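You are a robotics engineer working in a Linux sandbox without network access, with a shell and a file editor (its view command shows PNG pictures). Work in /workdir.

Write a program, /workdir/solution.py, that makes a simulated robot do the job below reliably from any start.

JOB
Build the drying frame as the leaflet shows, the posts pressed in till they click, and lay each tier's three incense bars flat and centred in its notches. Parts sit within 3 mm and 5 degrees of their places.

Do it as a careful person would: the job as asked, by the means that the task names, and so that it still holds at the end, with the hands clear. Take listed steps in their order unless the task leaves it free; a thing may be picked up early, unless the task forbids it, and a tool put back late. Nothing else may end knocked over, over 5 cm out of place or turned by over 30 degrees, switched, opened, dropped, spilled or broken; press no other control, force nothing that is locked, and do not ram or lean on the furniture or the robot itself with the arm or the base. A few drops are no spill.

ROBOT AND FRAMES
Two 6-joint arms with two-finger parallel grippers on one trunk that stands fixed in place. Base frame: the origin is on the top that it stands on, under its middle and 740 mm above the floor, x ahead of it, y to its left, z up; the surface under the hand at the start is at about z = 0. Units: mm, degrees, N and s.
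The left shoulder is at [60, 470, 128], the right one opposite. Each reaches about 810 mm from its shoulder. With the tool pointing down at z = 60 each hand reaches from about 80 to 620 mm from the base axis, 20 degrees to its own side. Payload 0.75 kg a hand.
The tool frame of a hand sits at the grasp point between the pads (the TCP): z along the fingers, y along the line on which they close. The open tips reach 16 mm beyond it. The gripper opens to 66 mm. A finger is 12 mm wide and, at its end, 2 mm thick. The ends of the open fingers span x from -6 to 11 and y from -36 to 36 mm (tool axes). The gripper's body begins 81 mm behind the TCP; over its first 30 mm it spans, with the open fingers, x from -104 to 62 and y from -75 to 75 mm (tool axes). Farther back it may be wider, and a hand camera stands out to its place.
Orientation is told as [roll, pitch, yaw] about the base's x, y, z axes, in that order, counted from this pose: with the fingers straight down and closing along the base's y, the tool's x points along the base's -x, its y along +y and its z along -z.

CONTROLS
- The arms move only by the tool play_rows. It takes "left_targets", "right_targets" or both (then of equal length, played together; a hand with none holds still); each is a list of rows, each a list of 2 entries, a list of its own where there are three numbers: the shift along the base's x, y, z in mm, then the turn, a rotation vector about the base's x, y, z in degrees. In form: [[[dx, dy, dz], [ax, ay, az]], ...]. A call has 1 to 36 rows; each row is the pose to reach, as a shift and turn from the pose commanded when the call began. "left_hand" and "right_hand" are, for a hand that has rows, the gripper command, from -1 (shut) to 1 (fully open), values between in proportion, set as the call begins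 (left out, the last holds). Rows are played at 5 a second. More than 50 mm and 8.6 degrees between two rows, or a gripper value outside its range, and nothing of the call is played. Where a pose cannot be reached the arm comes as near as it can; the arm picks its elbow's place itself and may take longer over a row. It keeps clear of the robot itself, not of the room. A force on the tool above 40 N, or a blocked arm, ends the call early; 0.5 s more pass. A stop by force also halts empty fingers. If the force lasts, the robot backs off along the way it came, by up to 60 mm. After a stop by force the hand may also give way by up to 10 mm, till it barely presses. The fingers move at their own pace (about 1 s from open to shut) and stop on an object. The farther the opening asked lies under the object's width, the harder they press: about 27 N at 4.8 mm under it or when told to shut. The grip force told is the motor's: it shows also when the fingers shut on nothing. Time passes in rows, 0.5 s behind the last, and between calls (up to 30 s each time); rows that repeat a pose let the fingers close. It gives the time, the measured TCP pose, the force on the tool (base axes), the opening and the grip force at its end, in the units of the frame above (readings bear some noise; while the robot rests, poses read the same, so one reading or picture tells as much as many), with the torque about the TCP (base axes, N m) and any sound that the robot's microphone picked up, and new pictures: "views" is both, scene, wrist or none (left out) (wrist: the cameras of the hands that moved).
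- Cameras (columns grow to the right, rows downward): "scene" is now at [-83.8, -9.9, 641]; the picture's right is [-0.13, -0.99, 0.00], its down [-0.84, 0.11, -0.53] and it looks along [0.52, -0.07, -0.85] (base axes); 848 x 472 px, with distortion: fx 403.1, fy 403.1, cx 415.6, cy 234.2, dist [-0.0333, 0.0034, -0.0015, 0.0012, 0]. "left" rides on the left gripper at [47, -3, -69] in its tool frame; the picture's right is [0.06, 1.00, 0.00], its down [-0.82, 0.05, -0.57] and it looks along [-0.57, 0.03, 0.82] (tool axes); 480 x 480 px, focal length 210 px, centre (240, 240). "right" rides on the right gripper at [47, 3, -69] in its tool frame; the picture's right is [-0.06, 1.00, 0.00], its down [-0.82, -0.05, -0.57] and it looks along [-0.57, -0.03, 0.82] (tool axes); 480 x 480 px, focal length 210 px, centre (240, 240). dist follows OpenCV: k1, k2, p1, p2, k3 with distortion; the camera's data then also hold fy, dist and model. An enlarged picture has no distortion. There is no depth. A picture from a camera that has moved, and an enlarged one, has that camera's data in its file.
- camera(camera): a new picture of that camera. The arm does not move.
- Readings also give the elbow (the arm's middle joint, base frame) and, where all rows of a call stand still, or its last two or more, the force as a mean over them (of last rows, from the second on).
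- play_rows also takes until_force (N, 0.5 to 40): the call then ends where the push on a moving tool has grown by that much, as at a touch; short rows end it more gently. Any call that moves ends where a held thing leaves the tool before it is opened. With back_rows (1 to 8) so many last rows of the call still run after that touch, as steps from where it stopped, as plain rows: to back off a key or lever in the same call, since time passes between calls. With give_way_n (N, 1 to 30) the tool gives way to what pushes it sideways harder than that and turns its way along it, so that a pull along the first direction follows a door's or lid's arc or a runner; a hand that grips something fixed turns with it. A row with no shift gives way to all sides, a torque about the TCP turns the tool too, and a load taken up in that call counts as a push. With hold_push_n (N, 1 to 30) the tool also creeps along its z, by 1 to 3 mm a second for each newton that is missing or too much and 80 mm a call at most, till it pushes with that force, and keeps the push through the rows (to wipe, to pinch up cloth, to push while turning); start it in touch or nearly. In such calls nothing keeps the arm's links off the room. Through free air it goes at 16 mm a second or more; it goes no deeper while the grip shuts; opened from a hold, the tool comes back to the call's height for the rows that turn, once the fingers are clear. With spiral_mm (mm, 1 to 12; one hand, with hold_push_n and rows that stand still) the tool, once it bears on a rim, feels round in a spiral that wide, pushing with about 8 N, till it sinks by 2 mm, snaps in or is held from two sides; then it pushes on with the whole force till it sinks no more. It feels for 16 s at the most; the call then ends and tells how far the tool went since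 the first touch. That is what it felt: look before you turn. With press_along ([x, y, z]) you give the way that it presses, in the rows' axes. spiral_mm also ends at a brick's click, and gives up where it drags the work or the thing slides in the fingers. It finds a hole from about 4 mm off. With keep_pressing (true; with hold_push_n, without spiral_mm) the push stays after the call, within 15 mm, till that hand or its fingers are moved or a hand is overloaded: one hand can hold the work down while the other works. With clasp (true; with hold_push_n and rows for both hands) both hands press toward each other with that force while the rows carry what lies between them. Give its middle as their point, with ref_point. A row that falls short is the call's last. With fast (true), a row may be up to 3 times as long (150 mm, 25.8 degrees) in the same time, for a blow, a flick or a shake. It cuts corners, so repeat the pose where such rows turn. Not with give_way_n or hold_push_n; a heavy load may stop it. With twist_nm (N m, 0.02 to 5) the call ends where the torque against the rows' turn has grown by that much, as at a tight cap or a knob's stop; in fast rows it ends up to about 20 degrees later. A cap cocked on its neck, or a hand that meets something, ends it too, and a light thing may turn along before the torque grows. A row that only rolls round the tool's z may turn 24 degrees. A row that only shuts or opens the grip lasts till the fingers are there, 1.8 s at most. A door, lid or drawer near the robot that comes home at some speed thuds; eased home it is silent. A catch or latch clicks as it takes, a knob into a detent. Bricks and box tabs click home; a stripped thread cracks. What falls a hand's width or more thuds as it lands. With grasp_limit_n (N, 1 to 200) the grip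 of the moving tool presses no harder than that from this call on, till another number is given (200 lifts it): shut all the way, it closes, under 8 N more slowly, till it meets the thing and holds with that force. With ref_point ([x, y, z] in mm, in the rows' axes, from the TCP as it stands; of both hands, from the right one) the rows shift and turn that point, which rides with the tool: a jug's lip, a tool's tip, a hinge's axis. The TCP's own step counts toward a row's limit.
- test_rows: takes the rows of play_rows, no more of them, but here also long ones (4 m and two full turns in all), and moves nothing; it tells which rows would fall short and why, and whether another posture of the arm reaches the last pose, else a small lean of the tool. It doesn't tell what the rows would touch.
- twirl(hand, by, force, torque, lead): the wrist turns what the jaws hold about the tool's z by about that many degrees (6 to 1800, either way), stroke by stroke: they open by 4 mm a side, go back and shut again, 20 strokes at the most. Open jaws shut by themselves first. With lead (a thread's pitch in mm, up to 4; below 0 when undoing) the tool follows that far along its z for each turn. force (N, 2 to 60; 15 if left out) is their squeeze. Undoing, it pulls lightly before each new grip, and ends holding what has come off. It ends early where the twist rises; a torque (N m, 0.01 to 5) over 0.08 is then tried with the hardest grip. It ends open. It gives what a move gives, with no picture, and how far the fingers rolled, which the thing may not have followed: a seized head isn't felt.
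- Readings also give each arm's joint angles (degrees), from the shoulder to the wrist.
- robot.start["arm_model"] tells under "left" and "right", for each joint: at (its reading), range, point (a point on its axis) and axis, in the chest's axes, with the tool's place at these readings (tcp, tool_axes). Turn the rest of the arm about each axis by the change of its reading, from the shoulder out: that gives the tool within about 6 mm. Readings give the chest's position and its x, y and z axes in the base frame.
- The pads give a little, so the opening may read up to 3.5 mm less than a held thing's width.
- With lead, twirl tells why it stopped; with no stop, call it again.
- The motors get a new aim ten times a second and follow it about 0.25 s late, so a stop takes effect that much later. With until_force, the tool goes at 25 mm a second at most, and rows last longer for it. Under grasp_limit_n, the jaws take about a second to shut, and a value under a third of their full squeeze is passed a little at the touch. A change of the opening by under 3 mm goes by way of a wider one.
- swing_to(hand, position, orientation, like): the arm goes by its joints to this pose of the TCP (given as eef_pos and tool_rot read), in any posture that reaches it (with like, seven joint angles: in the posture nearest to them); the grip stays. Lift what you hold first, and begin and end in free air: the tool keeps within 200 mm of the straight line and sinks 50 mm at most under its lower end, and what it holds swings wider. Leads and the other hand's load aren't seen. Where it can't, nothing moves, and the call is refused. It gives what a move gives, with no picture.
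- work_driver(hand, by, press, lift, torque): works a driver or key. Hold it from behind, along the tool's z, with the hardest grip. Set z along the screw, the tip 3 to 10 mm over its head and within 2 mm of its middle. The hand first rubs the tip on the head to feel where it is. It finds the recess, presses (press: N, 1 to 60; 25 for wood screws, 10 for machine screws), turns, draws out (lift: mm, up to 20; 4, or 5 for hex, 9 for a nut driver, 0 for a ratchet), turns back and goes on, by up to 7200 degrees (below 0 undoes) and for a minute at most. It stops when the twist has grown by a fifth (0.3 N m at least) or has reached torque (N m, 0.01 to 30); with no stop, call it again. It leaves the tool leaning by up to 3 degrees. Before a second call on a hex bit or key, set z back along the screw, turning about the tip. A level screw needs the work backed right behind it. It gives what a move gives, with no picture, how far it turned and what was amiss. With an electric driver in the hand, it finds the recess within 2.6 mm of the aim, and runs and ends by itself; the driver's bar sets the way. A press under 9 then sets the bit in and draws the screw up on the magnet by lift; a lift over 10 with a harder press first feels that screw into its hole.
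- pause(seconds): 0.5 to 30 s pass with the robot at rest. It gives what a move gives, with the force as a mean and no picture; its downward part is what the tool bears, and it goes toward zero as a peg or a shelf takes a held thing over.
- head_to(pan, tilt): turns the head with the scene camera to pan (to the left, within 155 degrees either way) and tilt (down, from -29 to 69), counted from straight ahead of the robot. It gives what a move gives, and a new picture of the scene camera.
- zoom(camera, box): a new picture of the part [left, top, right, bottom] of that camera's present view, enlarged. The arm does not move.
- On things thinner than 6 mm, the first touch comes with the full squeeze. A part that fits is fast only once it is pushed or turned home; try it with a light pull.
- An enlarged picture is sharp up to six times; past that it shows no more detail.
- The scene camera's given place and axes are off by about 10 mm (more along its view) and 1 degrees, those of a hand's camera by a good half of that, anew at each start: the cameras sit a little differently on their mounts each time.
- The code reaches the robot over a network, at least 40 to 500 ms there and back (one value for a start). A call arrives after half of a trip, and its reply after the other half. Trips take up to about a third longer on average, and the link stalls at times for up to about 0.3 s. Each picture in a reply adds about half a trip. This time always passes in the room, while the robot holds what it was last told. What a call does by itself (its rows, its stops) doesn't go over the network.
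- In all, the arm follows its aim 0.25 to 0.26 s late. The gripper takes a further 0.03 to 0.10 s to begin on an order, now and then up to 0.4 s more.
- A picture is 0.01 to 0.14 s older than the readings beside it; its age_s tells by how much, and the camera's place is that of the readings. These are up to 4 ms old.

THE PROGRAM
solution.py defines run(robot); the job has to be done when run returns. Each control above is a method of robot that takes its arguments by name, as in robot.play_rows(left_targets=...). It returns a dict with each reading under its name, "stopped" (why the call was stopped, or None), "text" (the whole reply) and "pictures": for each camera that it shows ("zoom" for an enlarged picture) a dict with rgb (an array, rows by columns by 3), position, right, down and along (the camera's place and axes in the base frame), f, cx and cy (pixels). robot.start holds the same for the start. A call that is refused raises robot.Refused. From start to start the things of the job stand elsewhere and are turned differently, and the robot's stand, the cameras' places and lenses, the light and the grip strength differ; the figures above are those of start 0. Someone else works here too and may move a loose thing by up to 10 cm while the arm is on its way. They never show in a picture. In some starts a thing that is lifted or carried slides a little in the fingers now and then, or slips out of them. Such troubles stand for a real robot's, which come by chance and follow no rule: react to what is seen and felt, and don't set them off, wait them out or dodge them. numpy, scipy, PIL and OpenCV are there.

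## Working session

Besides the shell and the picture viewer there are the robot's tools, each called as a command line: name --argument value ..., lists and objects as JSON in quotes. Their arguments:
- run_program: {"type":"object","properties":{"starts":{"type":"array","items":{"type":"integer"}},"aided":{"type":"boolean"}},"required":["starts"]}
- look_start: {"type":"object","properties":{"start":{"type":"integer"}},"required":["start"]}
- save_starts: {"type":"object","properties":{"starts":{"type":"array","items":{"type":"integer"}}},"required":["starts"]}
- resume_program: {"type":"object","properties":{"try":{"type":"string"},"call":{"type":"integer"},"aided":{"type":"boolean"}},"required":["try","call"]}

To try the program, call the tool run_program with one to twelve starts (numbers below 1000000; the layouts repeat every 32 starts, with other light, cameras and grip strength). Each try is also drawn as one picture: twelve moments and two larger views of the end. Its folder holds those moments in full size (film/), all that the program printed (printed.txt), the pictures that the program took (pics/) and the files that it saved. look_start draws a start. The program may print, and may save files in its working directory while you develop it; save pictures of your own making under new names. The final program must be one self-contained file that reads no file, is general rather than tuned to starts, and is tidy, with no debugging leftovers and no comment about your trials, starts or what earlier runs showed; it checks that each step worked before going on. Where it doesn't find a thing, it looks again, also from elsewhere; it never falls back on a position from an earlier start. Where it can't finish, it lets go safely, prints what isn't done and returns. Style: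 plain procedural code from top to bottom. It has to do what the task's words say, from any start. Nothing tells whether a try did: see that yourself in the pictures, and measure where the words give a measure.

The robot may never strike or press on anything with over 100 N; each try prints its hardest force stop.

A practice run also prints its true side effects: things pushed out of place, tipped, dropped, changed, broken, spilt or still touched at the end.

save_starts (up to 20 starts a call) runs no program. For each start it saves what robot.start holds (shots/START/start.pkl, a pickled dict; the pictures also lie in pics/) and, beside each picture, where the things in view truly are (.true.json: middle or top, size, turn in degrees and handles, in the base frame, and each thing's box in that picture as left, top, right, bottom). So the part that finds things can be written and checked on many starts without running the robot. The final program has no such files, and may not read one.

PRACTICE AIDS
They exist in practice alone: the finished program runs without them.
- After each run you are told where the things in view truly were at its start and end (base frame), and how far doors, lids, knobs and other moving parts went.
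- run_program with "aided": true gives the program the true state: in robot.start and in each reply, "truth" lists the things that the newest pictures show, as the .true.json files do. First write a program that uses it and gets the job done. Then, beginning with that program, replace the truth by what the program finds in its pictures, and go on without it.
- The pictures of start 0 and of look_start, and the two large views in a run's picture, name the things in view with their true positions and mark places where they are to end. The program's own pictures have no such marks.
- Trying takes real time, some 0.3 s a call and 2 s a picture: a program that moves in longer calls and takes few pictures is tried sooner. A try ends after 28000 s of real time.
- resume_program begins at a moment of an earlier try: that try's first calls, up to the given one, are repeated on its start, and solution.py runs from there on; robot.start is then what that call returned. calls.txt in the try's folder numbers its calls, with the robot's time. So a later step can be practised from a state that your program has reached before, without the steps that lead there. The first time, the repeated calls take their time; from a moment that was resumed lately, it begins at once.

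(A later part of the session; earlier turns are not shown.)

```bash
cd /workdir && cat src/i_grip.py src/j_hands.py
```

```text
# ---------------------------------------------------------------- choosing how to hold a part

PAD = np.array([3.5, 0.0, 12.0])
TIP_CORNERS = np.array([[-4.0, 0, 16], [10, 0, 16]])
POST_DEPTH, HOVER = 14.0, 45.0
STANDING = turn("y", -90)
# Where to hold a lying part: how far from its middle, how high the finger tips are, and at what cost.
RAIL_HOLDS = [(17, 7, 0), (17, 14, 0.7), (50, 12, 3)]
BAR_HOLDS = [(4, 2, 0), (16, 2, 0.3), (28, 2, 1), (42, 2, 6)]


def slots_of(kind, tier=0):
    """The places of a tier's parts, in the frame of the base."""
    if kind == "post":
        return [shift(x, y, 12 - POST_DEPTH + POST_LENGTH / 2) @ STANDING for x, y in HOLES]
    if kind == "rail":
        return [shift(0, y, 26 + 28 * tier) for y in (-HOLE_Y, HOLE_Y)]
    return [shift(x, 0, 32.5 + 28 * tier) @ turn("z", 90) for x in NOTCHES]


def entry_height(kind, slot):
    """How far above its place a part begins to engage."""
    if kind == "rail":
        return 12 - POST_DEPTH + POST_LENGTH - (slot[2, 3] - 14)
    return POST_DEPTH if kind == "post" else 13.0


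def twins(thing):
    """The turns of a part that make no difference. The ends of a post look alike, but only its foot clicks."""
    ends = turn("z", np.array([0] if thing.foot_known else [0, 180]))
    rolls = turn("x", np.arange(0, 360, 15 if thing.kind == "post" else 360))
    return (ends[:, None] @ rolls).reshape(-1, 4, 4)


def post_grips(thing):
    """A post is held near its top. Where it lies, the finger tips can reach only just past its axis."""
    grips = []
    for lean in np.arange(-105, 106, 7.5):
        hand, side = turn("y", lean) @ DOWN @ shift(*-PAD), np.sign(lean)
        back = side * ((-side * carry(hand, TIP_CORNERS)[:, 0]).max() - 4.2)
        holds = [(40, 0, 0), (25, 0, 0.5)] if stands(thing) and abs(lean) <= 75 else []
        if abs(lean) >= 52:
            holds += [(35, back, 1)] + ([] if stands(thing) else [(20, back, 1.5), (5, back, 3)])
        grips += [(shift(along) @ inv(STANDING) @ shift(out) @ hand, cost + (lean / 35) ** 2) for along, out, cost in holds]
    return grips


def flat_grips(thing):
    """A rail or a bar is held from above. One that has rolled over is held by its top, so that it can be tipped."""
    roll, grips = roll_of(thing.kind, thing.pose), []
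    height = rolled_size(SHAPES[thing.kind], roll)[2]
    for lean in np.arange(-45, 46, 7.5):
        hand = turn("y", lean) @ DOWN @ shift(*-PAD)
        tips_down = -height / 2 - carry(hand, TIP_CORNERS)[:, 2].min()
        for along, rise, cost in RAIL_HOLDS if thing.kind == "rail" else BAR_HOLDS:
            grips += [(turn("x", -roll) @ turn("z", end) @ shift(side * along, 0, tips_down + (height - 8 if roll else rise)) @ hand,
                       cost + (lean / 35) ** 2) for side in (-1, 1) for end in ((0, 180) if roll else (0,))]
    return grips


def grips_for(thing):
    """Ways to hold a part: the tool's poses in the part's frame, and how awkward each is."""
    poses, costs = zip(*(post_grips if thing.kind == "post" else flat_grips)(thing))
    return np.array(poses), np.array(costs)


def held_width(kind, grip):
    return np.abs(grip[:3, 1]).round() @ SHAPES[kind].size if kind != "post" else SHAPES[kind].size[1]


def awkwardness(arm, poses, heights, width, around):
    """The cost of working at each tool pose and at these heights above it; infinite where it can't be done."""
    cost, poses = np.zeros(poses.shape[:-2]).ravel(), poses.reshape(-1, 4, 4)
    for height in heights:
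        left = np.flatnonzero(np.isfinite(cost))
        q = joints_for(arm, shift(z=height) @ poses[left])
        room = room_at(arm, q, width, around)
        limits = np.minimum(q - JOINT_LOW, JOINT_HIGH - q)
        strain = (np.c_[(12 - limits) / 6, (45 - q[:, 2]) / 12, (35 - q[:, 4]) / 10].clip(0) ** 2).sum(1)
        strain += ((11 - room).clip(0) / 3) ** 2 * (height > 0) + (24 - room).clip(0) / 5 * (height == heights[-1])
        fits = (room > 2.5) & (q[:, 4] > 12) & (limits > 3).all(1)
        cost[left] = np.where(fits, np.maximum(cost[left], strain), np.inf)
    sight = (poses @ arm.mount)[:, :3, 2]
    return cost + (1 + sight[:, 2]) * 2


def table_costs(arm, thing, pose, grips, gaps, roll=0.0, brush=0.0):
    """For each grip: its cost at a part in this pose, with the best twin pose and opening for it.
    With roll the hand comes in askew, and the part turns into line as the fingers shut."""
    part, poses = SHAPES[thing.kind], pose @ twins(thing)
    widths = held_width(thing.kind, grips[0]) + np.array(gaps)
    propped = abs(pose[2, 0]) < 0.9 and not lies_flat(thing.kind, pose)
    around = obstacles(arm, thing, extra=[(part, pose)], brush=np.array([brush, brush, 4 * propped]))
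    approach = shift(z=widths.max() / 2 * np.sin(np.radians(abs(roll)))) @ turn("x", roll) @ grips
    costs = np.array([awkwardness(arm, poses[:, None] @ approach, (0, 6, 20, HOVER), width, around)
                      for width in widths]).reshape(-1, len(grips)) + abs(roll) / 2 + 2 * brush
    best = costs.argmin(0)
    return Record(cost=costs.min(0), pose=poses[best % len(poses)], width=widths[best // len(poses)], approach=approach)


def source_costs(arm, thing, grips):
    """Ways to take hold of a part; the askew and the tight ones only if there is no easy one."""
    ways = [table_costs(arm, thing, thing.pose, grips, (24, 14, 8))]
    if ways[0].cost.min() > 10 and thing.kind != "post":
        ways += [table_costs(arm, thing, thing.pose, grips, (10,), roll) for roll in (-16, -8, 8, 16)]
    if min(way.cost.min() for way in ways) > 20:
        ways += [table_costs(arm, thing, thing.pose, grips, (8,), brush=brush) for brush in (4, 8)]
    return ways


def goal_costs(arm, thing, goals, grips, heights, gap):
    """For each grip: its cost at the best of some goals for the part, and which that is."""
    costs = awkwardness(arm, goals[:, None] @ grips, heights, held_width(thing.kind, grips[0]) + gap, obstacles(arm, thing))
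    costs = costs.reshape(-1, len(grips))
    return costs.min(0), costs.argmin(0)


def slot_costs(arm, thing, slot, grips):
    slots, top = slot @ twins(thing), entry_height(thing.kind, slot) + 15
    cost, best = goal_costs(arm, thing, world.base.pose @ slots, grips, (0, 6, top / 2, top, top + 10), 8)
    return Record(cost=cost, pose=slots[best], in_frame=True)


def tipping_costs(arm, thing, roll, grips):
    """The goals here are tilted so far that the rolled part, when let go, falls a quarter turn back."""
    part = SHAPES[thing.kind]
    tilt = turn("x", roll - np.sign(roll) * (58 if thing.kind == "rail" and roll != 180 else 50))
    rise = 1 - corners_of(part, tilt)[:, 2].min() - part.size[2] / 2
    goals = np.array([shift(z=rise) @ spot @ turn("z", end) @ tilt for spot in free_spots(thing) for end in (0, 180)])
    cost, best = goal_costs(arm, thing, goals, grips, (0, 8, 25, HOVER), 0)
    return Record(cost=cost + best / 20, pose=goals[best])


def best_plan(arm, thing, grips, source, target):
    total = grips[1] + source.cost + target.cost + world.random.uniform(0, min(world.mishaps, 4), len(source.cost))
    i = total.argmin()
    return Record(cost=total[i], arm=arm, thing=thing, pose=source.pose[i], grip=grips[0][i], width=source.width[i],
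                  approach=source.approach[i], goal=target.pose[i], in_frame=hasattr(target, "in_frame"))


def cheapest(plans):
    return min(plans, key=lambda plan: plan.cost, default=Record(cost=np.inf))


def free_spots(thing, keep_off=()):
    """Places on the open table between the arms where a part can be laid, the roomiest and nearest first."""
    size = SHAPES[thing.kind].size
    spots = np.array([shift(x, y, size[2] / 2) @ turn("z", angle) for x in range(110, 480, 25)
                      for y in range(-300, 301, 25) for angle in range(0, 360 if thing.foot_known else 180, 30)])
    wide = [(Record(size=part.size + 100), pose) for part, pose in parts_of(keep_off)]
    poses, halves = obstacles(world.arms[0], thing, extra=wide)
    room = np.min([separation(spots, np.tile(size / 2, (len(spots), 1)), np.tile(pose, (len(spots), 1, 1)),
                              np.tile(half, (len(spots), 1))) for pose, half in zip(poses[1:], halves[1:])], 0)
    cost = norm((spots[:, :2, 3] - [180, 0]) * [0.6, 1], axis=1) / 30 - room.clip(0, 40) / 6
    chosen = []
    for i in np.argsort(cost):
        if room[i] > 14 and len(chosen) < 40 and all(np.abs(gap(spots[i], other)).max() > 26 for other in chosen):
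            chosen.append(spots[i])
    return chosen


def plan_move(things, slots, keep_off=()):
    """How to take one of the things to one of the slots, or else to a spot from where it can get there.
    With no slots it is laid on any free spot. The cost is infinite if there is no way."""
    model, grips = things[0], grips_for(things[0])
    sources = [(arm, thing, source) for arm in world.arms for thing in things
               for source in source_costs(arm, thing, grips[0]) if np.isfinite(source.cost).any()]
    roll = roll_of(model.kind, model.pose)
    if roll:
        targets = {arm.name: tipping_costs(arm, model, roll, grips[0]) for arm in world.arms}
        return cheapest([best_plan(arm, thing, grips, source, targets[arm.name]) for arm, thing, source in sources])
    targets = [(arm, slot_costs(arm, model, slot, grips[0])) for arm in world.arms for slot in slots]
    best = cheapest([best_plan(arm, thing, grips, source, target)
                     for arm, thing, source in sources for placer, target in targets if placer is arm])
    for number, spot in enumerate(free_spots(model, keep_off) if sources and best.cost > 12 else []):
        stops = {arm.name: table_costs(arm, model, spot, grips[0], (16,)) for arm in world.arms}
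        relay = cheapest([best_plan(arm, thing, grips, source, stops[arm.name]) for arm, thing, source in sources])
        relay.cost += 8 + min((best_plan(arm, model, grips, stops[arm.name], target).cost for arm, target in targets), default=0)
        best = cheapest([best, relay])
        if best.cost < 12 + number:
            break
    return best


def plan_next(kind, slots):
    """What lies awry is taken first. If the parts that are due can't be got at, a neighbour has to make way."""
    parts = [thing for thing in loose_things() if thing.kind != "holder"]
    due = [thing for thing in parts if thing.kind == kind]
    if not due:
        raise Trouble(f"no {kind} is in sight")

    def distance(thing):
        return min(separation(thing.pose[None], SHAPES[thing.kind].size[None] / 2, other.pose[None], SHAPES[kind].size[None] / 2)[0]
                   for other in due)

    awry = sorted(filter(lies_awry, parts), key=lambda thing: -thing.pose[2, 3])
    choices = [([thing], slots if thing.kind == kind else []) for thing in awry] + [(without(due, *awry), slots)]
    choices += [([thing], []) for thing in sorted(without(parts, *due), key=distance) if distance(thing) < 40]
    for things, goals in choices:
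        plan = plan_move(things, goals, [] if goals else due) if things else cheapest([])
        if np.isfinite(plan.cost):
            return plan
    raise Trouble(f"no way to bring a {kind} to its place")


# ---------------------------------------------------------------- picking and placing

# The doubt about a held part that sits as it was gripped, and about one that may have slid.
SNUG, SLIDDEN = [1.5, 0.7, 1, 1.2, 1.5, 1.2], [9, 0.7, 3, 1.2, 7, 1.2]


def look_at(arm, thing):
    """Measures with the hand's camera where a thing lies. Returns how far it is from where it was thought."""
    if stands(thing):
        doubt = level_doubt(thing.pose, 5, 0, 0.5, 1.5)
    elif lies_flat(thing.kind, thing.pose):
        doubt = level_doubt(thing.pose, 5, 3, 1.5 if thing.kind == "rail" else 0.5, 0.3)
    else:
        doubt = level_doubt(thing.pose, 4, 2, 1, 1)
    view = hand_view(arm)
    body = test_place(view, thing.kind, thing.pose, doubt, without(world.things, thing))
    dbg("look", thing.kind, gap(thing.pose, body.pose), body.match, body.shown, body.score, body.in_sight)  #D
    snap("look", [view], [body])  #D
    if body.score < 0.4:
        forget(thing)
        raise Trouble(f"the {thing.kind} is not where it was")
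    moved, thing.pose = norm(body.pose[:3, 3] - thing.pose[:3, 3]), body.pose
    return moved


def held_guess(arm, doubt):
    """The held part, free to shift and to swivel between the pads."""
    at_pads = arm.in_hand.copy()
    at_pads[:3, 3] = PAD
    return guess(tool(arm) @ at_pads, doubt, [(SHAPES[arm.load.kind], inv(at_pads) @ arm.in_hand)])


def find_load(arm, views, others):
    """Fits the held part where it should be and, in case it has slid, wherever a view finds it."""
    options = [held_guess(arm, SNUG)]
    fit(views, options, others, sought=[])
    for view in views:
        options.append(held_guess(arm, SLIDDEN))
        search(view, options[-1], blocks_of(others))
        fit(views, options[-1:], others, sought=[])
    merits = [held.match @ held.shown for held in options]
    dbg("load", *[f"{held.doubt @ held.steps} {held.match} {merit:.0f} |" for held, merit in zip(options, merits)])  #D
    merits[0] *= 1.04
    return options[np.argmax(merits)]


def take_in(arm, held):
    arm.in_hand = inv(tool(arm)) @ held.pose @ held.parts[0][1]


def grasp(plan):
    arm, thing = plan.arm, plan.thing
    thing.pose = plan.pose
    set_grip(arm, plan.width)
    go_to(arm, shift(z=HOVER) @ thing.pose @ plan.approach)
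    if look_at(arm, thing) > 6:
        go_straight(arm, shift(z=HOVER) @ thing.pose @ plan.approach)
        look_at(arm, thing)
    propped = not (stands(thing) or lies_flat(thing.kind, thing.pose))
    target = shift(z=-1.5 * propped) @ thing.pose @ plan.approach
    top = corners_of(SHAPES[thing.kind], thing.pose)[:, 2].max()
    settle(arm, shift(z=min(top + 5 - carry(target, TIP_CORNERS)[:, 2].min(), HOVER)) @ target, [PAD], 1.2)
    miss = go_straight(arm, target, 8, free=False)
    dbg("down", miss)  #D
    if norm(miss) > 6.5:
        raise Trouble(f"the fingers do not get down to the {thing.kind}")
    set_grip(arm, 0, grasp_limit_n=12 if thing.kind in TIERS else 200)
    play(arm, [arm.command] * 3)
    dbg("shut", opening(arm), world.reading[arm.name + "_finger_force"], gap(target, tool(arm)))  #D
    width = opening(arm) + 1
    fits = abs(width - held_width(thing.kind, plan.grip)) <= 2.2
    if not fits and not (thing.kind in TIERS and abs(width - 13) < 4):
        set_grip(arm, max(plan.width, width + 5))
        forget(thing)
        raise Trouble(f"the {thing.kind} does not lie between the fingers as it should")
    arm.load, arm.in_hand = thing, shift(*(inv(tool(arm)) @ target)[:3, 3] * [1, 0, 1]) @ inv(plan.grip)
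    arm.setbacks = 0
    if not fits:
        arm.in_hand = arm.in_hand @ turn("x", 90 - 2 * roll_of(thing.kind, thing.pose))
        raise Trouble(f"the {thing.kind} has rolled over between the fingers")


def pick(plan):
    grasp(plan)
    go_straight(plan.arm, shift(z=28) @ tool(plan.arm), 8, free=False)


def aim(arm, slot):
    """Measures how the part sits in the hand and where the frame is, as this arm reckons places.
    Returns the tool pose that puts the part in its slot."""
    hand = hand_view(arm)
    bars = parts_of(laid_bars())
    load = [(SHAPES[arm.load.kind], tool(arm) @ arm.in_hand)]
    scene = scene_view(np.vstack([corners_of(SHAPES["base"], world.base.pose), corners_of(*load[0])]))
    locate_frame(scene, bars + load)
    frame = guess(world.base.pose, [2.5, 2.5, 2, 0.4, 0.4, 0.6], frame_parts())
    fit([hand], [frame], bars + load, sought=[])
    scene.eye = guess(frame.pose @ inv(world.base.pose) @ scene.eye.pose, np.zeros(6))
    held = find_load(arm, [scene, hand], bars + [(part, frame.pose @ at) for part, at in frame.parts])
    scene.eye = guess(scene.eye.pose, [4, 4, 4, 0.3, 0.3, 0.5])
    fit([scene, hand], [frame, held], bars, sought=[])
    dbg("aim frame", frame.doubt @ frame.steps, frame.match, frame.shown, "held", held.doubt @ held.steps, held.match, held.shown)  #D
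    snap("aim", [scene, hand], [frame, held])  #D
    if held.match @ held.shown < 0.4 * max(held.shown.sum(), 50):
        raise Trouble(f"it is unclear how the {arm.load.kind} sits in the hand")
    take_in(arm, held)
    return frame.pose @ slot @ inv(arm.in_hand)


def ends_of(arm):
    """The two ends of the held part, in the tool frame."""
    return carry(arm.in_hand, np.outer([-0.45, 0.45], [SHAPES[arm.load.kind].size[0], 0, 0]))


def let_go(arm):
    thing, arm.load = arm.load, None
    thing.pose = tool(arm) @ arm.in_hand
    set_grip(arm, opening(arm) + 9)
    play(arm, [arm.command] * 2)


def height_over(arm, goal):
    return (carry(tool(arm), [PAD]) - carry(goal, [PAD]))[0, 2]


def work_down(arm, goal, height):
    """Bears down on the held part and sways it till it has sunk to that height over its goal."""
    for force, sway in ((4, 2.5), (5, 4), (7, 5), (9, 6.5)):
        if height_over(arm, goal) > height and arm.load.kind not in TIERS:
            push_down(arm, shift(z=height_over(arm, goal)) @ goal, force, sway)
            dbg("sway", force, gap(goal, tool(arm)), world.reading[arm.name + "_force"])  #D
    return height_over(arm, goal) <= height


def press_home(arm, goal):
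    """Presses the held post into its hole, ever harder, till it clicks."""
    for force in (3, 5, 7, 10, 13, 16):
        if not world.snapped:
            push_down(arm, goal, force, 3 * (force > 7))
            dbg("press", force, gap(goal, tool(arm)), world.reading[arm.name + "_force"], world.snapped)  #D
    push_down(arm, tool(arm), 0)
    return world.snapped


def line_up(arm, slot, height):
    """Brings the held part to that height over its slot. Returns the tool pose for the slot itself."""
    for _ in range(4):
        goal = aim(arm, slot)
        above = shift(z=height) @ goal
        far = norm(carry(above, ends_of(arm)) - carry(tool(arm), ends_of(arm)), axis=1).max()
        if far > 14 or room_at(arm, joints_for(arm, above), opening(arm), obstacles(arm))[0] < 0:
            go_to(arm, shift(z=8) @ above)
        else:
            settle(arm, above, ends_of(arm), 1.2)
        if far < 3:
            break
    if far > 6:
        raise Trouble(f"the {arm.load.kind} does not come over its place")
    return goal


def put_in(arm, goal, entry):
    """Lowers the held part into its place. Tells whether it got home."""
    world.snapped = False
    miss = go_straight(arm, shift(z=entry - 9) @ goal, 5, free=False)
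    dbg("entered", miss, world.reading[arm.name + "_force"])  #D
    if not work_down(arm, goal, entry - 5.5):
        return False
    if height_over(arm, goal) > 0:
        miss = go_straight(arm, shift(z=-1) @ goal, 10, free=False)
    dbg("seated", miss, world.reading[arm.name + "_force"], world.snapped)  #D
    return press_home(arm, goal) if arm.load.kind == "post" else work_down(arm, goal, 3.5)


def place(arm, slot):
    thing = arm.load
    entry = entry_height(thing.kind, slot)
    go_to(arm, shift(z=entry + 15) @ world.base.pose @ slot @ inv(arm.in_hand))
    for _ in range(3):
        goal = line_up(arm, slot, entry + 7)
        if put_in(arm, goal, entry):
            let_go(arm)
            thing.slot, thing.pose = slot, world.base.pose @ slot
            return
        seated = height_over(arm, goal) < 3
        go_straight(arm, shift(z=entry + 15) @ goal, 8, free=False)
        if seated and thing.kind == "post" and not thing.foot_known:
            arm.in_hand, thing.foot_known = arm.in_hand @ turn("z", 180), True
            raise Trouble("the post does not click with this end down")
    raise Trouble(f"the {thing.kind} does not go in")


def lay_down(arm, spot):
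    """Sets the held part down. One that is set down tilted tips over as the fingers draw back."""
    thing, goal = arm.load, spot @ inv(arm.in_hand)
    go_to(arm, shift(z=25) @ goal)
    go_straight(arm, shift(z=-1.5) @ goal, 6, free=False)
    tipping = roll_of(thing.kind, DOWN @ arm.in_hand) != 0
    let_go(arm)
    thing.pose = spot
    if tipping:
        world.sure = False
        forget(thing)
        go_straight(arm, shift(z=4) @ tool(arm) @ shift(z=-30), 5, free=False)


def put_aside(arm):
    """Sets the held part down on a free spot of the table; a post may have to stand there."""
    thing, grips = arm.load, inv(arm.in_hand)[None]
    roll, spots = roll_of(thing.kind, DOWN @ arm.in_hand), free_spots(thing)
    spots += [shift(z=POST_LENGTH / 2 - 6) @ spot @ STANDING for spot in spots if thing.kind == "post"]
    for stop in [tipping_costs(arm, thing, roll, grips)] if roll else (table_costs(arm, thing, spot, grips, (10,)) for spot in spots):
        if np.isfinite(stop.cost[0]):
            return lay_down(arm, stop.pose[0])
    raise Trouble(f"there is no spot to put the {thing.kind} down")


def deliver(arm, slots):
    """Puts the held part into the slot that suits the grip best, or down if there is none."""
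    options = [slot_costs(arm, arm.load, slot, inv(arm.in_hand)[None]) for slot in slots]
    best = min(options, key=lambda each: each.cost[0], default=None)
    arm.setbacks += 1
    if best and np.isfinite(best.cost[0]) and arm.setbacks <= 2 and not roll_of(arm.load.kind, DOWN @ arm.in_hand):
        place(arm, best.pose[0])
    else:
        put_aside(arm)


def press_again(rail, height):
    """Takes hold of a rail that hangs on its posts and works it down."""
    slot, rail.slot = rail.slot, None
    rail.pose = shift(z=height) @ rail.pose
    try:
        plan = plan_move([rail], [slot])
        if not np.isfinite(plan.cost):
            raise Trouble("a rail hangs on its posts out of reach")
        grasp(plan)
        work_down(plan.arm, shift(z=-height) @ tool(plan.arm), 0.5)
        let_go(plan.arm)
    finally:
        forget(rail)
        add_thing("rail", world.base.pose @ slot, slot)
    park(plan.arm)


def check_placed(things):
    """Measures parts in the frame. A bar that lies badly counts as loose again. Tells whether all is well."""
    view = scene_view(corners_of(SHAPES["base"], shift(z=30) @ world.base.pose) + CORNERS * [0, 0, 50])
    locate_frame(view, parts_of(laid_bars()))
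    for thing in things:
        others = without(world.things, thing)
        if thing.kind == "rail":
            body = test_threaded(view, thing.slot, others)
        else:
            doubt = (1, 0, 2, 0.5) if thing.kind == "post" else (5, 1.5, 0.2, 0.2)
            body = test_place(view, thing.kind, thing.pose, level_doubt(thing.pose, *doubt), others)
        off = six_of(inv(thing.pose) @ body.pose)
        dbg("placed", thing.kind, off, body.match, body.shown, body.score, body.in_sight)  #D
        snap("placed", [view], [body])  #D
        if thing.kind != "post" and body.score < 0.3:
            forget(thing)
            raise Trouble(f"a {thing.kind} is not in its place")
        if thing.kind == "rail" and off[2] > 2.5:
            press_again(thing, off[2])
            return False
        if thing.kind in TIERS and (abs(off[0]) > 2 or abs(off[1]) > 2.8 or abs(off[5]) > 3):
            thing.slot, thing.pose = None, body.pose
            return False
    return True
```

```bash
cd /workdir && cat src/z_run.py; cat inject.py; cat rp.py; cat dev_head.py; cat build.py
```

```text
# ---------------------------------------------------------------- the job

HEAD_TILT = 64
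MOST_MISHAPS, MOST_MOVES = 8, 60


def wake_up(robot):
    world.robot, world.reading, world.random = robot, robot.start, np.random.default_rng(0)
    world.things, world.mirages, world.balance, world.scene_error = [], [], {}, np.eye(4)
    world.snapped = world.upset = False
    world.arms = [new_arm(name) for name in SIDES]
    for arm in world.arms:
        arm.mount, arm.parked = built_mount(arm), True
        arm.rest = joints_for(arm, shift(290, 400 * SIDES[arm.name], 275) @ DOWN)
        make_view(arm.name, robot.start["pictures"][arm.name], np.eye(4), np.zeros(6))
        follow(arm, joint_line(joints(arm), arm.rest))


def look_closer(view):
    """Enlarges the places where a missing part may lie."""
    for kind, part in SHAPES.items():
        for pose in likely_places(view, part, 0, lacking(kind) + 2) if lacking(kind) else []:
            if lacking(kind):
                find_missing(scene_view(carry(pose, CORNERS * (part.size / 2 + 20))))


def look_around():
    """Looks for the missing things in enlarged parts of the scene, straight ahead and to both sides."""
    for pan in (0, 35, -35):
        if any(map(lacking, NEEDED)):
            aim_head(pan, HEAD_TILT)
        for left in (0.25, 0, 0.5):
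            for top in (0, 0.25, 0.5):
                if any(map(lacking, NEEDED)):
                    find_missing(zoom_view(np.array([left, top, left + 0.5, top + 0.5]) * np.tile(world.scene.size, 2)))
    if world.pan:
        aim_head(0, HEAD_TILT)


def look_from_above():
    """Looks for the missing things with the hands' cameras, round the frame and all over the table."""
    x, y = world.base.pose[:2, 3]
    for arm in [arm for arm in world.arms if not arm.load]:
        side = SIDES[arm.name]
        for point in ((x, y), (x + 60, y + 170 * side), (520, 400 * side), (250, 330 * side), (120, 150 * side)):
            for pose in varied_viewpoints(arm, np.array([*point, 0]), 2) if any(map(lacking, NEEDED)) else []:
                go_to(arm, pose)
                find_missing(hand_view(arm))
        park(arm)


def get_bearings():
    """Finds the room and the things, and learns the true places of the cameras and hands."""
    world.things = []
    aim_head(0, HEAD_TILT)
    view = scene_view()
    find_table(view)
    find_missing(view)
    look_around()
    if lacking("base"):
        raise Trouble("the base is not in sight")
    world.base = things_of("base")[0]
    world.base.pose = shift(*world.base.pose[:3, 3]) @ turn("z", (heading(world.base.pose) + 90) % 180 - 90)
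    world.leaflet, world.right, first_seen = find_leaflet(view), max(world.right, -600), world.base.pose
    dbg("room", world.far, world.right, world.leaflet)  #D
    calibrate_arms()
    again = test_place(scene_view(), "base", first_seen, level_doubt(first_seen, 1, 0.3, 1, 0.3), [])
    dbg("base again", gap(first_seen, again.pose), again.score)  #D
    if again.score < 0.5:
        raise Trouble("the base has been moved")
    world.things = [world.base]
    calibrate_scene([12, 12, 15, 1.2, 1.2, 1.2])
    view = scene_view()
    find_table(view)
    world.leaflet = find_leaflet(view)
    dbg("room", world.far, world.right, world.leaflet)  #D
    survey()


def survey():
    """Checks what is known against a new picture and looks for all that is missing."""
    view, world.mirages = scene_view(), []
    find_frame(view)
    forget_moved(view)
    if world.upset:
        look_closer(view)
    else:
        find_missing(view)
    look_around()
    look_from_above()
    world.sure = True
    dbg([(t.kind, t.pose[:2, 3].round().tolist(), round(heading(t.pose))) for t in loose_things()])  #D


def withdraw(arm):
    """After a mishap: finds out whether the hand still holds its part, and takes it out of the way."""
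    thing, arm.load = arm.load, None
    if thing:
        set_grip(arm, 0)
        play(arm, [arm.command] * 5)
        if opening(arm) > EMPTY:
            arm.load = thing
        else:
            forget(thing)
    park(arm)


def advance():
    """Checks the uppermost parts of the frame and moves one more part. Tells whether the frame is finished."""
    if not world.sure:
        world.upset = True
        survey()
    checkpoint()  #D
    begun = [step for step in STEPS if placed_in(*step)]
    if begun and not check_placed(placed_in(*begun[-1])):
        return False
    if not steps_left():
        return True
    kind, tier = steps_left()[0]
    slots = free_slots(kind, tier)[:1 if kind == "post" else None]
    loaded = [arm for arm in world.arms if arm.load]
    if loaded:
        deliver(loaded[0], slots if loaded[0].load.kind == kind else [])
    else:
        plan = plan_next(kind, slots)
        dbg("plan", plan.thing.kind, plan.arm.name, plan.cost, plan.pose[:3, 3], plan.grip[:3, 3], plan.grip[:3, 2], plan.width, plan.in_frame, plan.goal[:3, 3])  #D
        pick(plan)
        if plan.in_frame:
            place(plan.arm, plan.goal)
        else:
            lay_down(plan.arm, plan.goal)
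    park(*world.arms)
    return False


def persist(step):
    """Does a step; after each mishap it takes the hands away and tries again."""
    for world.mishaps in range(MOST_MISHAPS + 1):
        try:
            for arm in world.arms if world.mishaps else []:
                withdraw(arm)
            return step()
        except (Trouble, world.robot.Refused) as trouble:
            print("Mishap:", trouble)
            world.sure = False
            dbg("MISHAP", trouble)  #D
    raise Trouble("too many mishaps in a row")


def let_go_safely():
    for arm in world.arms:
        if arm.load:
            put_aside(arm)
        park(arm)


def run(robot):
    wake_up(robot)
    try:
        persist(get_bearings)
        for _ in range(MOST_MOVES):
            if persist(advance):
                print("The frame is built and filled.")
                return
        raise Trouble("the parts do not stay in their places")
    except Trouble as trouble:
        left = [STEPS[step] for step in steps_left()] or ["the last check"]
        print(f"Giving up: {trouble}. Not done: {', '.join(left)}.")
    try:
        persist(let_go_safely)
    except Trouble:
        print("The hands could not be taken clear.")
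# ---- practice only: lets parts fall on purpose
DROP_P=globals().get('DROP_P',0.5); STOP_AFTER=globals().get('STOP_AFTER',None); SEED=globals().get('SEED',0); DROP_MAX=globals().get('DROP_MAX',2)
_inj=Record(rng=None,armed=None,count={})
_pick0,_run_path0,_aim0,_adv0=pick,run_path,aim,advance
def _drop(arm,onward=None):
    _inj.armed=None; rng=_inj.rng; thing=arm.load
    if onward is not None and rng.random()<0.5:
        for _ in range(10):
            T=nudged(tool(arm),np.r_[0,0,rng.uniform(0,25),rng.normal(size=2)*16,0]); line=tool_line(arm,tool(arm),T)
            if room_along(arm,line,opening(arm),obstacles(arm),load_of(arm)).min()>8: follow(arm,line); onward=None; break
    dbg('INJECT',thing.kind,(tool(arm)@arm.in_hand)[:3,3],(tool(arm)@arm.in_hand)[2,:3])
    arm.load=None; poses=[arm.command]*2
    if onward is not None and len(onward): poses=[nudged(arm.command,gap(tool(arm),T)) for T in tool_at(arm,onward[1::2][:3])] or poses
    play(arm,poses,**{arm.name+'_hand':float((opening(arm)+8)/33-1)})
    play(arm,[arm.command]*2); set_grip(arm,0); arm.load=thing; play(arm,[arm.command]*3)
    dbg('INJECT still held')
def pick(plan):
    _pick0(plan)
    if _inj.rng is None: _inj.rng=np.random.default_rng(int(abs(world.robot.start['left_eef_pos'][0])*10)+SEED)
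    _inj.armed=None
    if plan.in_frame and _inj.count.get(_inj.step,0)<DROP_MAX and _inj.rng.random()<(DROP_P(*_inj.step) if callable(DROP_P) else DROP_P):
        _inj.count[_inj.step]=_inj.count.get(_inj.step,0)+1
        _inj.armed=_inj.rng.choice(['carry','hover','lift'],p=[.8,.13,.07])
        if _inj.armed=='lift': _drop(plan.arm)
def run_path(arm,path,step=30.0):
    if arm.load and _inj.armed=='carry' and step==30 and len(path)>4:
        k=int(_inj.rng.uniform(0.05,1)*len(path))+1
        _run_path0(arm,path[:k]); _drop(arm,path[k:]); path=path[k-1:]
    _run_path0(arm,path,step)
def aim(arm,slot):
    if _inj.armed is not None: _drop(arm)
    return _aim0(arm,slot)
def advance():
    _inj.step=(steps_left() or [None])[0]
    if _inj.step and STOP_AFTER is not None and _inj.step[1]>STOP_AFTER: return True
    return _adv0()
exec(open('/workdir/dev.py').read())
import os,re
class Fake:
    Refused=Exception
    def __init__(s,L,i): s.L=L; s.i=i
    def __getattr__(s,n):
        def call(**k):
            s.i+=1; assert s.L[s.i][0]==n,(s.L[s.i][0],n,s.i); return unpack(s.L[s.i][2])
        return call
_cache={}
def at(run,call):
    """world as of the last checkpoint before this call; robot replays from call+1"""
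    d=sorted(glob.glob(f'/workdir/runs/{run}*'))[0]
    if run not in _cache: _cache[run]=load(run)
    L=_cache[run]; w=[f for f in sorted(glob.glob(d+'/w*.pkl')) if int(f[-8:-4])<=call][-1]
    world.__dict__.update(pickle.load(open(w,'rb'))); world.robot=Fake(L,call)
    world.reading=[r for n,k,r in L[:call+1] if 'left_eef_pos' in r][-1]
    return L
def lines(run,pat):
    d=sorted(glob.glob(f'/workdir/runs/{run}*'))[0]
    return [(int(l[1:].split()[0]),l.split('] ',1)[1].strip()) for l in open(d+'/dbg.txt') if l[0]=='[' and re.search(pat,l)]
def view_at(run,call):
    L=at(run,call); n,k,r=L[call]; r=unpack(r); c,p=list(r['pictures'].items())[0]
    if c=='zoom': return make_view('scene',p,told_pose(p)@world.scene_error,np.zeros(6)),None
    arm=[a for a in world.arms if a.name==c][0]
    return make_view(c,p,tool(arm)@arm.mount,np.zeros(6)),arm
# ---- development harness
import pickle as _pickle, time as _time
np.set_printoptions(precision=2, suppress=True, linewidth=200)
_LOG=[]; _TXT=open('dbg.txt','w') if not globals().get('OFFLINE') else None
def dbg(*a):
    t=world.reading['time_s'] if hasattr(world,'reading') else 0
    s=' '.join(f'{x:.2f}' if isinstance(x,float) else str(x) for x in a)
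    if _TXT: _TXT.write(f'[{len(_LOG)} {t}] {s}\n'); _TXT.flush()
    else: print(f'[{len(_LOG)} {t}] {s}')
class _Tap:
    def __init__(s,r):
        s.r=r; s.start=r.start; s.Refused=r.Refused; s.f=open('log.pkl','wb'); s.put('start',{},r.start)
    def put(s,n,k,r):
        r=dict(r); r['pictures']={c:dict(p,rgb=cv2.imencode('.png',p['rgb'],[cv2.IMWRITE_PNG_COMPRESSION,1])[1].tobytes()) for c,p in r.get('pictures',{}).items()}
        _pickle.dump((n,k,r),s.f); s.f.flush()
    def __getattr__(s,n):
        def call(**k):
            try: r=getattr(s.r,n)(**k)
            except s.Refused as e:
                _LOG.append(n); s.put(n,k,{'refused':str(e)}); dbg('REFUSED',n,str(e)[:300]); raise
            _LOG.append(n); s.put(n,k,r)
            if r.get('stopped'): dbg('STOPPED',r['stopped'])
            if r.get('heard'): dbg('SOUND',r['heard'])
            return r
        return call
def paint(view,bodies,v=0,scale=1):
    im=cv2.resize(view.rgb,None,fx=scale,fy=scale,interpolation=cv2.INTER_CUBIC)
    for b in bodies:
        if v in getattr(b,'dots',{}):
            for u,g in zip(*b.dots[v]):
                u=(u+.5)*scale-.5; cv2.circle(im,(int(u[0]*8),int(u[1]*8)),6,(0,255,0) if g else (255,0,255),-1,cv2.LINE_AA,3)
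    return im
def snap(name,views,bodies):
    if globals().get('OFFLINE'): SNAPS.extend(paint(v,bodies,i,1) for i,v in enumerate(views)); return
    for i,v in enumerate(views): cv2.imwrite(f'v{len(_LOG):04d}_{name}{i}.jpg',paint(v,bodies,i,1)[...,::-1],[cv2.IMWRITE_JPEG_QUALITY,92])
SNAPS=[]
def checkpoint(*a):
    if globals().get('OFFLINE'): return
    d={k:v for k,v in world.__dict__.items() if k not in('robot','shots','reading')}
    d['scene']=Record(**{k:v for k,v in world.scene.__dict__.items() if k in('eye','f','centre','size')})
    _pickle.dump(d,open(f'w{len(_LOG):04d}.pkl','wb'))
if not globals().get('OFFLINE'):
    _wake_up,_get_bearings=wake_up,get_bearings
    def wake_up(robot):
        if not globals().get('RESUME'): return _wake_up(robot)
        world.__dict__.update(_pickle.load(open(RESUME,'rb'))); world.robot=robot; world.reading=robot.start
        _LOG.extend([0]*int(RESUME[-8:-4])); world.reading=robot.pause(seconds=0.5)
    def get_bearings():
        if not globals().get('RESUME'): _get_bearings()
import sys,glob,re
"""python3 build.py final | dev [extra.py]"""
src=''.join(open(f).read() for f in sorted(glob.glob('src/*.py')))
if sys.argv[1]=='final':
    src=''.join(l for l in src.splitlines(True) if not re.search(r'#D$',l.rstrip()))
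else:
    src+='\n'+open('dev_head.py').read()
    if len(sys.argv)>2: src+='\n'+open(sys.argv[2]).read()
    src+='''
_run=run
def run(robot):
    t=_time.time()
    try: _run(_Tap(robot))
    except Exception:
        import traceback; dbg(traceback.format_exc()); print(traceback.format_exc().splitlines()[-1])
    finally: dbg('real',_time.time()-t,'cpu',_time.process_time())
'''
open('solution.py','w').write(src)
```

```bash
cd /workdir && grep -v -E "settle|eye |place |seat " runs/021_start4/dbg.txt | cut -c1-220 | tail -60; ls runs/021_start4 | grep pkl
```

```text
[195 515.5] placed post [ 0.21 -0.08  0.16 -0.   -0.05  0.01] [0.91] [77.] 0.91 0.92
[195 515.5] placed post [-0.05 -0.11 -0.04 -0.    0.04  0.  ] [0.95] [77.] 0.95 0.92
[195 515.5] MISHAP no way to bring a post to its place
[196 515.5] find frame 1 [-0.14 -0.12  0.    0.    0.   -0.03] [0.96]
[196 515.5] [('holder', [385.0, 307.0], 10), ('rail', [381.0, -190.0], 177), ('rail', [111.0, -180.0], 66), ('rail', [414.0, -279.0], 8), ('rail', [414.0, 149.0], 0), ('rail', [422.0, 104.0], 0), ('rail', [135.0, 200.0],
[197 515.5] frame [0.13 0.15 0.   0.   0.   0.03] [0.94]
[197 515.5] placed post [-0.13  0.1   0.04 -0.    0.02  0.03] [0.9] [78.] 0.90 0.92
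[197 515.5] placed post [ 0.05 -0.05  0.14 -0.   -0.02  0.  ] [0.91] [77.] 0.91 0.92
[197 515.5] placed post [-0.06 -0.1  -0.06 -0.    0.05 -0.  ] [0.95] [77.] 0.95 0.92
[197 515.5] MISHAP no way to bring a post to its place
[198 515.5] find frame 1 [-0.13 -0.16  0.    0.    0.   -0.03] [0.95]
[198 515.5] [('holder', [385.0, 307.0], 10), ('rail', [381.0, -190.0], 177), ('rail', [111.0, -180.0], 66), ('rail', [414.0, -279.0], 8), ('rail', [414.0, 149.0], 0), ('rail', [422.0, 104.0], 0), ('rail', [135.0, 200.0],
[199 515.5] frame [0.14 0.15 0.   0.   0.   0.03] [0.95]
[199 515.5] placed post [-0.11  0.1   0.03  0.    0.02  0.04] [0.88] [78.] 0.88 0.92
[199 515.5] placed post [ 0.04 -0.05  0.14 -0.   -0.03  0.01] [0.94] [77.] 0.94 0.92
[199 515.5] placed post [-0.04 -0.1  -0.05 -0.    0.06 -0.01] [0.94] [77.] 0.94 0.92
[199 515.5] MISHAP no way to bring a post to its place
[200 515.5] find frame 1 [-0.12 -0.15  0.    0.    0.   -0.04] [0.96]
[200 515.5] [('holder', [385.0, 307.0], 10), ('rail', [381.0, -190.0], 177), ('rail', [111.0, -180.0], 66), ('rail', [414.0, -279.0], 8), ('rail', [414.0, 149.0], 0), ('rail', [422.0, 104.0], 0), ('rail', [135.0, 200.0],
[201 515.5] frame [0.13 0.14 0.   0.   0.   0.03] [0.95]
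[201 515.5] placed post [-0.1   0.1   0.04 -0.    0.02  0.04] [0.88] [78.] 0.88 0.92
[201 515.5] placed post [ 0.06 -0.06  0.14  0.   -0.04  0.01] [0.92] [77.] 0.92 0.92
[201 515.5] placed post [-0.05 -0.1  -0.05  0.    0.06 -0.  ] [0.95] [77.] 0.95 0.92
[201 515.5] MISHAP no way to bring a post to its place
[202 515.5] find frame 1 [-0.13 -0.16  0.    0.    0.   -0.03] [0.96]
[202 515.5] [('holder', [385.0, 307.0], 10), ('rail', [381.0, -190.0], 177), ('rail', [111.0, -180.0], 66), ('rail', [414.0, -279.0], 8), ('rail', [414.0, 149.0], 0), ('rail', [422.0, 104.0], 0), ('rail', [135.0, 200.0],
[203 515.5] frame [0.13 0.16 0.   0.   0.   0.03] [0.94]
[203 515.5] placed post [-0.13  0.1   0.03 -0.    0.01  0.05] [0.86] [78.] 0.86 0.92
[203 515.5] placed post [ 0.03 -0.05  0.14 -0.   -0.03  0.01] [0.92] [77.] 0.92 0.92
[203 515.5] placed post [-0.09 -0.09 -0.06  0.    0.05  0.  ] [0.95] [77.] 0.95 0.92
[203 515.5] MISHAP no way to bring a post to its place
[204 515.5] find frame 1 [-0.12 -0.17  0.    0.    0.   -0.02] [0.97]
[204 515.5] [('holder', [385.0, 307.0], 10), ('rail', [381.0, -190.0], 177), ('rail', [111.0, -180.0], 66), ('rail', [414.0, -279.0], 8), ('rail', [414.0, 149.0], 0), ('rail', [422.0, 104.0], 0), ('rail', [135.0, 200.0],
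[205 515.5] frame [0.13 0.16 0.   0.   0.   0.02] [0.95]
[205 515.5] placed post [-0.1   0.12  0.03  0.    0.02  0.04] [0.87] [78.] 0.87 0.92
[205 515.5] placed post [ 0.06 -0.05  0.14 -0.   -0.03  0.01] [0.9] [77.] 0.90 0.92
[205 515.5] placed post [-0.02 -0.11 -0.05  0.    0.05 -0.01] [0.95] [77.] 0.95 0.92
[205 515.5] MISHAP no way to bring a post to its place
[206 515.5] find frame 1 [-0.13 -0.17  0.    0.    0.   -0.02] [0.97]
[206 515.5] [('holder', [385.0, 307.0], 10), ('rail', [381.0, -190.0], 177), ('rail', [111.0, -180.0], 66), ('rail', [414.0, -279.0], 8), ('rail', [414.0, 149.0], 0), ('rail', [422.0, 104.0], 0), ('rail', [135.0, 200.0],
[207 515.5] frame [0.14 0.16 0.   0.   0.   0.02] [0.94]
[207 515.5] placed post [-0.12  0.1   0.02  0.    0.02  0.04] [0.87] [78.] 0.72 0.92
[207 515.5] placed post [ 0.06 -0.05  0.14  0.   -0.04  0.01] [0.91] [77.] 0.91 0.92
[207 515.5] placed post [-0.04 -0.1  -0.05  0.    0.05 -0.  ] [0.95] [77.] 0.95 0.92
[207 515.5] MISHAP no way to bring a post to its place
[208 515.5] find frame 1 [-0.12 -0.17  0.    0.    0.   -0.01] [0.97]
[208 515.5] [('holder', [385.0, 307.0], 10), ('rail', [381.0, -190.0], 177), ('rail', [111.0, -180.0], 66), ('rail', [414.0, -279.0], 8), ('rail', [414.0, 149.0], 0), ('rail', [422.0, 104.0], 0), ('rail', [135.0, 200.0],
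[209 515.5] frame [0.12 0.17 0.   0.   0.   0.01] [0.95]
[209 515.5] placed post [-0.12  0.1   0.03 -0.    0.02  0.03] [0.87] [78.] 0.87 0.92
[209 515.5] placed post [ 0.06 -0.05  0.14  0.   -0.05  0.02] [0.95] [77.] 0.95 0.92
[209 515.5] placed post [-0.08 -0.09 -0.05 -0.    0.06 -0.  ] [0.95] [77.] 0.95 0.92
[209 515.5] MISHAP no way to bring a post to its place
[210 515.5] find frame 1 [-0.12 -0.17  0.    0.    0.   -0.03] [0.96]
[210 515.5] [('holder', [385.0, 307.0], 10), ('rail', [381.0, -190.0], 177), ('rail', [111.0, -180.0], 66), ('rail', [414.0, -279.0], 8), ('rail', [414.0, 149.0], 0), ('rail', [422.0, 104.0], 0), ('rail', [135.0, 200.0],
[211 515.5] frame [0.13 0.16 0.   0.   0.   0.03] [0.95]
[211 515.5] placed post [-0.12  0.1   0.03  0.    0.01  0.05] [0.88] [78.] 0.88 0.92
[211 515.5] placed post [ 0.04 -0.06  0.14  0.   -0.04  0.01] [0.92] [77.] 0.92 0.92
[211 515.5] placed post [-0.06 -0.1  -0.05  0.    0.05 -0.  ] [0.95] [77.] 0.95 0.92
[211 515.5] MISHAP no way to bring a post to its place
[211 515.5] real 802.03 cpu 155.46
log.pkl
w0054.pkl
w0082.pkl
w0108.pkl
w0132.pkl
w0162.pkl
w0178.pkl
w0194.pkl
w0196.pkl
w0198.pkl
w0200.pkl
w0202.pkl
w0204.pkl
w0206.pkl
w0208.pkl
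w0210.pkl
```

```bash
cd /workdir && grep -v -E "settle|eye |place |seat " runs/021_start5/dbg.txt | cut -c1-220 | tail -70; ls runs/021_start5 | grep pkl
```

```text
[98 262.7] find frame 1 [ 0.09 -0.22  0.    0.    0.   -0.08] [0.99]
[103 288.2] tied [-0.87 -0.37  0.72 -0.11 -0.16 -0.11]
[103 288.2] two views 0 [337.31 112.18  21.79] [ 0.3  -0.09] [0.96 0.9 ] [97. 98.] 0.96 [-0.03  0.61  0.48]
[103 288.2] [('holder', [381.0, 286.0], 3), ('post', [356.0, 285.0], 163), ('post', [403.0, 288.0], -179), ('rail', [500.0, -270.0], 156), ('rail', [289.0, -413.0], 154), ('rail', [376.0, -196.0], 0), ('rail', [429.0, 82
[104 288.2] frame [-0.09  0.22  0.    0.    0.    0.08] [0.95]
[104 288.2] placed post [ 0.26 -0.05  0.09  0.    0.   -0.01] [0.92] [78.] 0.92 0.92
[104 288.2] plan post left 5.14 [337.31 112.18  21.79] [ 37.97   0.   -14.66] [-0.5   0.    0.87] 36.00 True [-63. -60.  52.]
[107 300.8] look post [-0.99 -0.99 -0.17 -0.04  0.09 -0.41] [0.86] [96.] 0.86 1.00
[109 305.8] down [ 0.09 -0.09  0.74]
[111 308.2] shut 10.70 30.80 [ 0.   -0.03  0.86  0.01 -0.09  0.09]
[116 321.6] frame [0.   0.05 0.   0.   0.   0.02] [0.98]
[116 321.6] load [ 0.51  0.07 -2.18  0.03 -0.05  0.01] [0.82 0.9 ] 142 | [ 0.56  0.09 -2.28  0.01  0.05  0.  ] [0.85 0.93] 146 | [ 0.55  0.09 -2.25  0.02  0.02  0.01] [0.82 0.92] 144 |
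[116 321.6] aim frame [-1.    0.23 -0.58  0.22 -0.07 -0.09] [0.97 0.  ] [141.   8.] held [-0.21  0.1  -1.43  0.03 -0.08 -0.08] [0.87 0.96] [82. 82.]
[119 325.9] frame [-0.01 -0.    0.    0.    0.   -0.01] [0.95]
[119 325.9] load [ 1.56 -0.09 -1.15  0.06  0.25  0.06] [0.71 0.89] 130 | [ 3.03  0.02 -1.22  0.03  0.27  0.15] [0.88 0.76] 133 | [ 1.67 -0.14 -1.21  0.07  0.31 -0.  ] [0.72 0.89] 131 |
[119 325.9] aim frame [-0.54  0.28 -1.    0.12  0.02 -0.08] [0.96 0.  ] [150.  14.] held [ 0.35  0.01 -0.3   0.02  0.2   0.01] [0.86 0.9 ] [81. 83.]
[120 330.1] entered [-0.62 -0.14  0.93] [-0.4, 0.1, 0.0]
[121 332.1] seated [ 0.19 -0.22  1.28] [-0.2, -0.5, -0.8] False
[122 333.9] press 3 [ 0.13 -0.03 -0.03 -0.14 -0.24 -0.19] [-0.3, 0.7, 4.8] False
[123 335.7] press 5 [ 0.06  0.05 -0.05 -0.14 -0.19 -0.18] [0.6, 0.3, 7.2] False
[124 337.5] press 7 [ 0.41 -0.04 -0.15 -0.18 -0.02  0.06] [0.6, -0.3, 9.4] False
[125 342.3] press 10 [ 0.72 -0.61 -0.56 -0.17  0.24  0.4 ] [-0.2, -0.6, 12.8] False
[126 347.1] press 13 [ 0.23  0.01 -0.97  0.03  0.31  0.42] [-0.3, -0.7, 14.1] False
[127 351.9] press 16 [ 0.22  0.6  -1.59 -0.2   0.41  0.16] [-1.4, 0.2, 14.9] False
[129 356.4] MISHAP the post does not click with this end down
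[133 364.6] find frame 1 [ 0.06 -0.2   0.    0.    0.   -0.11] [0.98]
[133 364.6] [('holder', [381.0, 286.0], 3), ('post', [356.0, 285.0], 163), ('post', [403.0, 288.0], -179), ('rail', [500.0, -270.0], 156), ('rail', [289.0, -413.0], 154), ('rail', [376.0, -196.0], 0), ('rail', [429.0, 82
[134 364.6] frame [-0.08  0.19  0.    0.    0.    0.07] [0.95]
[134 364.6] placed post [ 0.28 -0.06  0.09  0.    0.   -0.01] [0.9] [78.] 0.90 0.92
[134 364.6] MISHAP there is no spot to put the post down
[137 371.4] find frame 1 [ 0.1  -0.2   0.    0.    0.   -0.08] [0.99]
[137 371.4] [('holder', [381.0, 286.0], 3), ('post', [356.0, 285.0], 163), ('post', [403.0, 288.0], -179), ('rail', [500.0, -270.0], 156), ('rail', [289.0, -413.0], 154), ('rail', [376.0, -196.0], 0), ('rail', [429.0, 82
[138 371.4] frame [-0.08  0.21  0.    0.    0.    0.08] [0.93]
[138 371.4] placed post [ 0.3  -0.06  0.1   0.    0.   -0.01] [0.9] [78.] 0.90 0.92
[138 371.4] MISHAP there is no spot to put the post down
[141 377.9] find frame 1 [ 0.09 -0.2   0.    0.    0.   -0.09] [0.99]
[141 377.9] [('holder', [381.0, 286.0], 3), ('post', [356.0, 285.0], 163), ('post', [403.0, 288.0], -179), ('rail', [500.0, -270.0], 156), ('rail', [289.0, -413.0], 154), ('rail', [376.0, -196.0], 0), ('rail', [429.0, 82
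[142 377.9] frame [-0.08  0.2   0.    0.    0.    0.09] [0.92]
[142 377.9] placed post [ 0.28 -0.06  0.1   0.   -0.   -0.01] [0.88] [78.] 0.88 0.92
[142 377.9] MISHAP there is no spot to put the post down
[145 385.8] find frame 1 [ 0.1  -0.21  0.    0.    0.   -0.07] [0.99]
[145 385.8] [('holder', [381.0, 286.0], 3), ('post', [356.0, 285.0], 163), ('post', [403.0, 288.0], -179), ('rail', [500.0, -270.0], 156), ('rail', [289.0, -413.0], 154), ('rail', [376.0, -196.0], 0), ('rail', [429.0, 82
[146 385.8] frame [-0.09  0.21  0.    0.    0.    0.07] [0.94]
[146 385.8] placed post [ 0.31 -0.06  0.1   0.   -0.   -0.01] [0.91] [78.] 0.91 0.92
[146 385.8] MISHAP there is no spot to put the post down
[149 394.0] find frame 1 [ 0.08 -0.18  0.    0.    0.   -0.07] [0.99]
[149 394.0] [('holder', [381.0, 286.0], 3), ('post', [356.0, 285.0], 163), ('post', [403.0, 288.0], -179), ('rail', [500.0, -270.0], 156), ('rail', [289.0, -413.0], 154), ('rail', [376.0, -196.0], 0), ('rail', [429.0, 82
[150 394.0] frame [-0.07  0.19  0.    0.    0.    0.08] [0.94]
[150 394.0] placed post [ 0.29 -0.05  0.1   0.    0.01 -0.02] [0.86] [78.] 0.86 0.92
[150 394.0] MISHAP there is no spot to put the post down
[153 402.2] find frame 1 [ 0.09 -0.18  0.    0.    0.   -0.08] [1.]
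[153 402.2] [('holder', [381.0, 286.0], 3), ('post', [356.0, 285.0], 163), ('post', [403.0, 288.0], -179), ('rail', [500.0, -270.0], 156), ('rail', [289.0, -413.0], 154), ('rail', [376.0, -196.0], 0), ('rail', [429.0, 82
[154 402.2] frame [-0.08  0.19  0.    0.    0.    0.07] [0.95]
[154 402.2] placed post [ 0.26 -0.05  0.09 -0.   -0.   -0.  ] [0.9] [78.] 0.90 0.92
[154 402.2] MISHAP there is no spot to put the post down
[157 410.4] find frame 1 [ 0.07 -0.19  0.    0.    0.   -0.08] [0.99]
[157 410.4] [('holder', [381.0, 286.0], 3), ('post', [356.0, 285.0], 163), ('post', [403.0, 288.0], -179), ('rail', [500.0, -270.0], 156), ('rail', [289.0, -413.0], 154), ('rail', [376.0, -196.0], 0), ('rail', [429.0, 82
[158 410.4] frame [-0.07  0.19  0.    0.    0.    0.08] [0.93]
[158 410.4] placed post [ 0.27 -0.06  0.09 -0.   -0.   -0.  ] [0.87] [78.] 0.87 0.92
[158 410.4] MISHAP there is no spot to put the post down
[158 410.4] MISHAP there is no spot to put the post down
[160 419.7] MISHAP there is no spot to put the post down
[162 423.8] MISHAP there is no spot to put the post down
[164 427.8] MISHAP there is no spot to put the post down
[166 431.8] MISHAP there is no spot to put the post down
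[168 436.0] MISHAP there is no spot to put the post down
[170 439.8] MISHAP there is no spot to put the post down
[172 443.9] MISHAP there is no spot to put the post down
[174 447.6] MISHAP there is no spot to put the post down
[174 447.6] real 685.58 cpu 130.99
log.pkl
w0053.pkl
w0079.pkl
w0103.pkl
w0133.pkl
w0137.pkl
w0141.pkl
w0145.pkl
w0149.pkl
w0153.pkl
w0157.pkl
```

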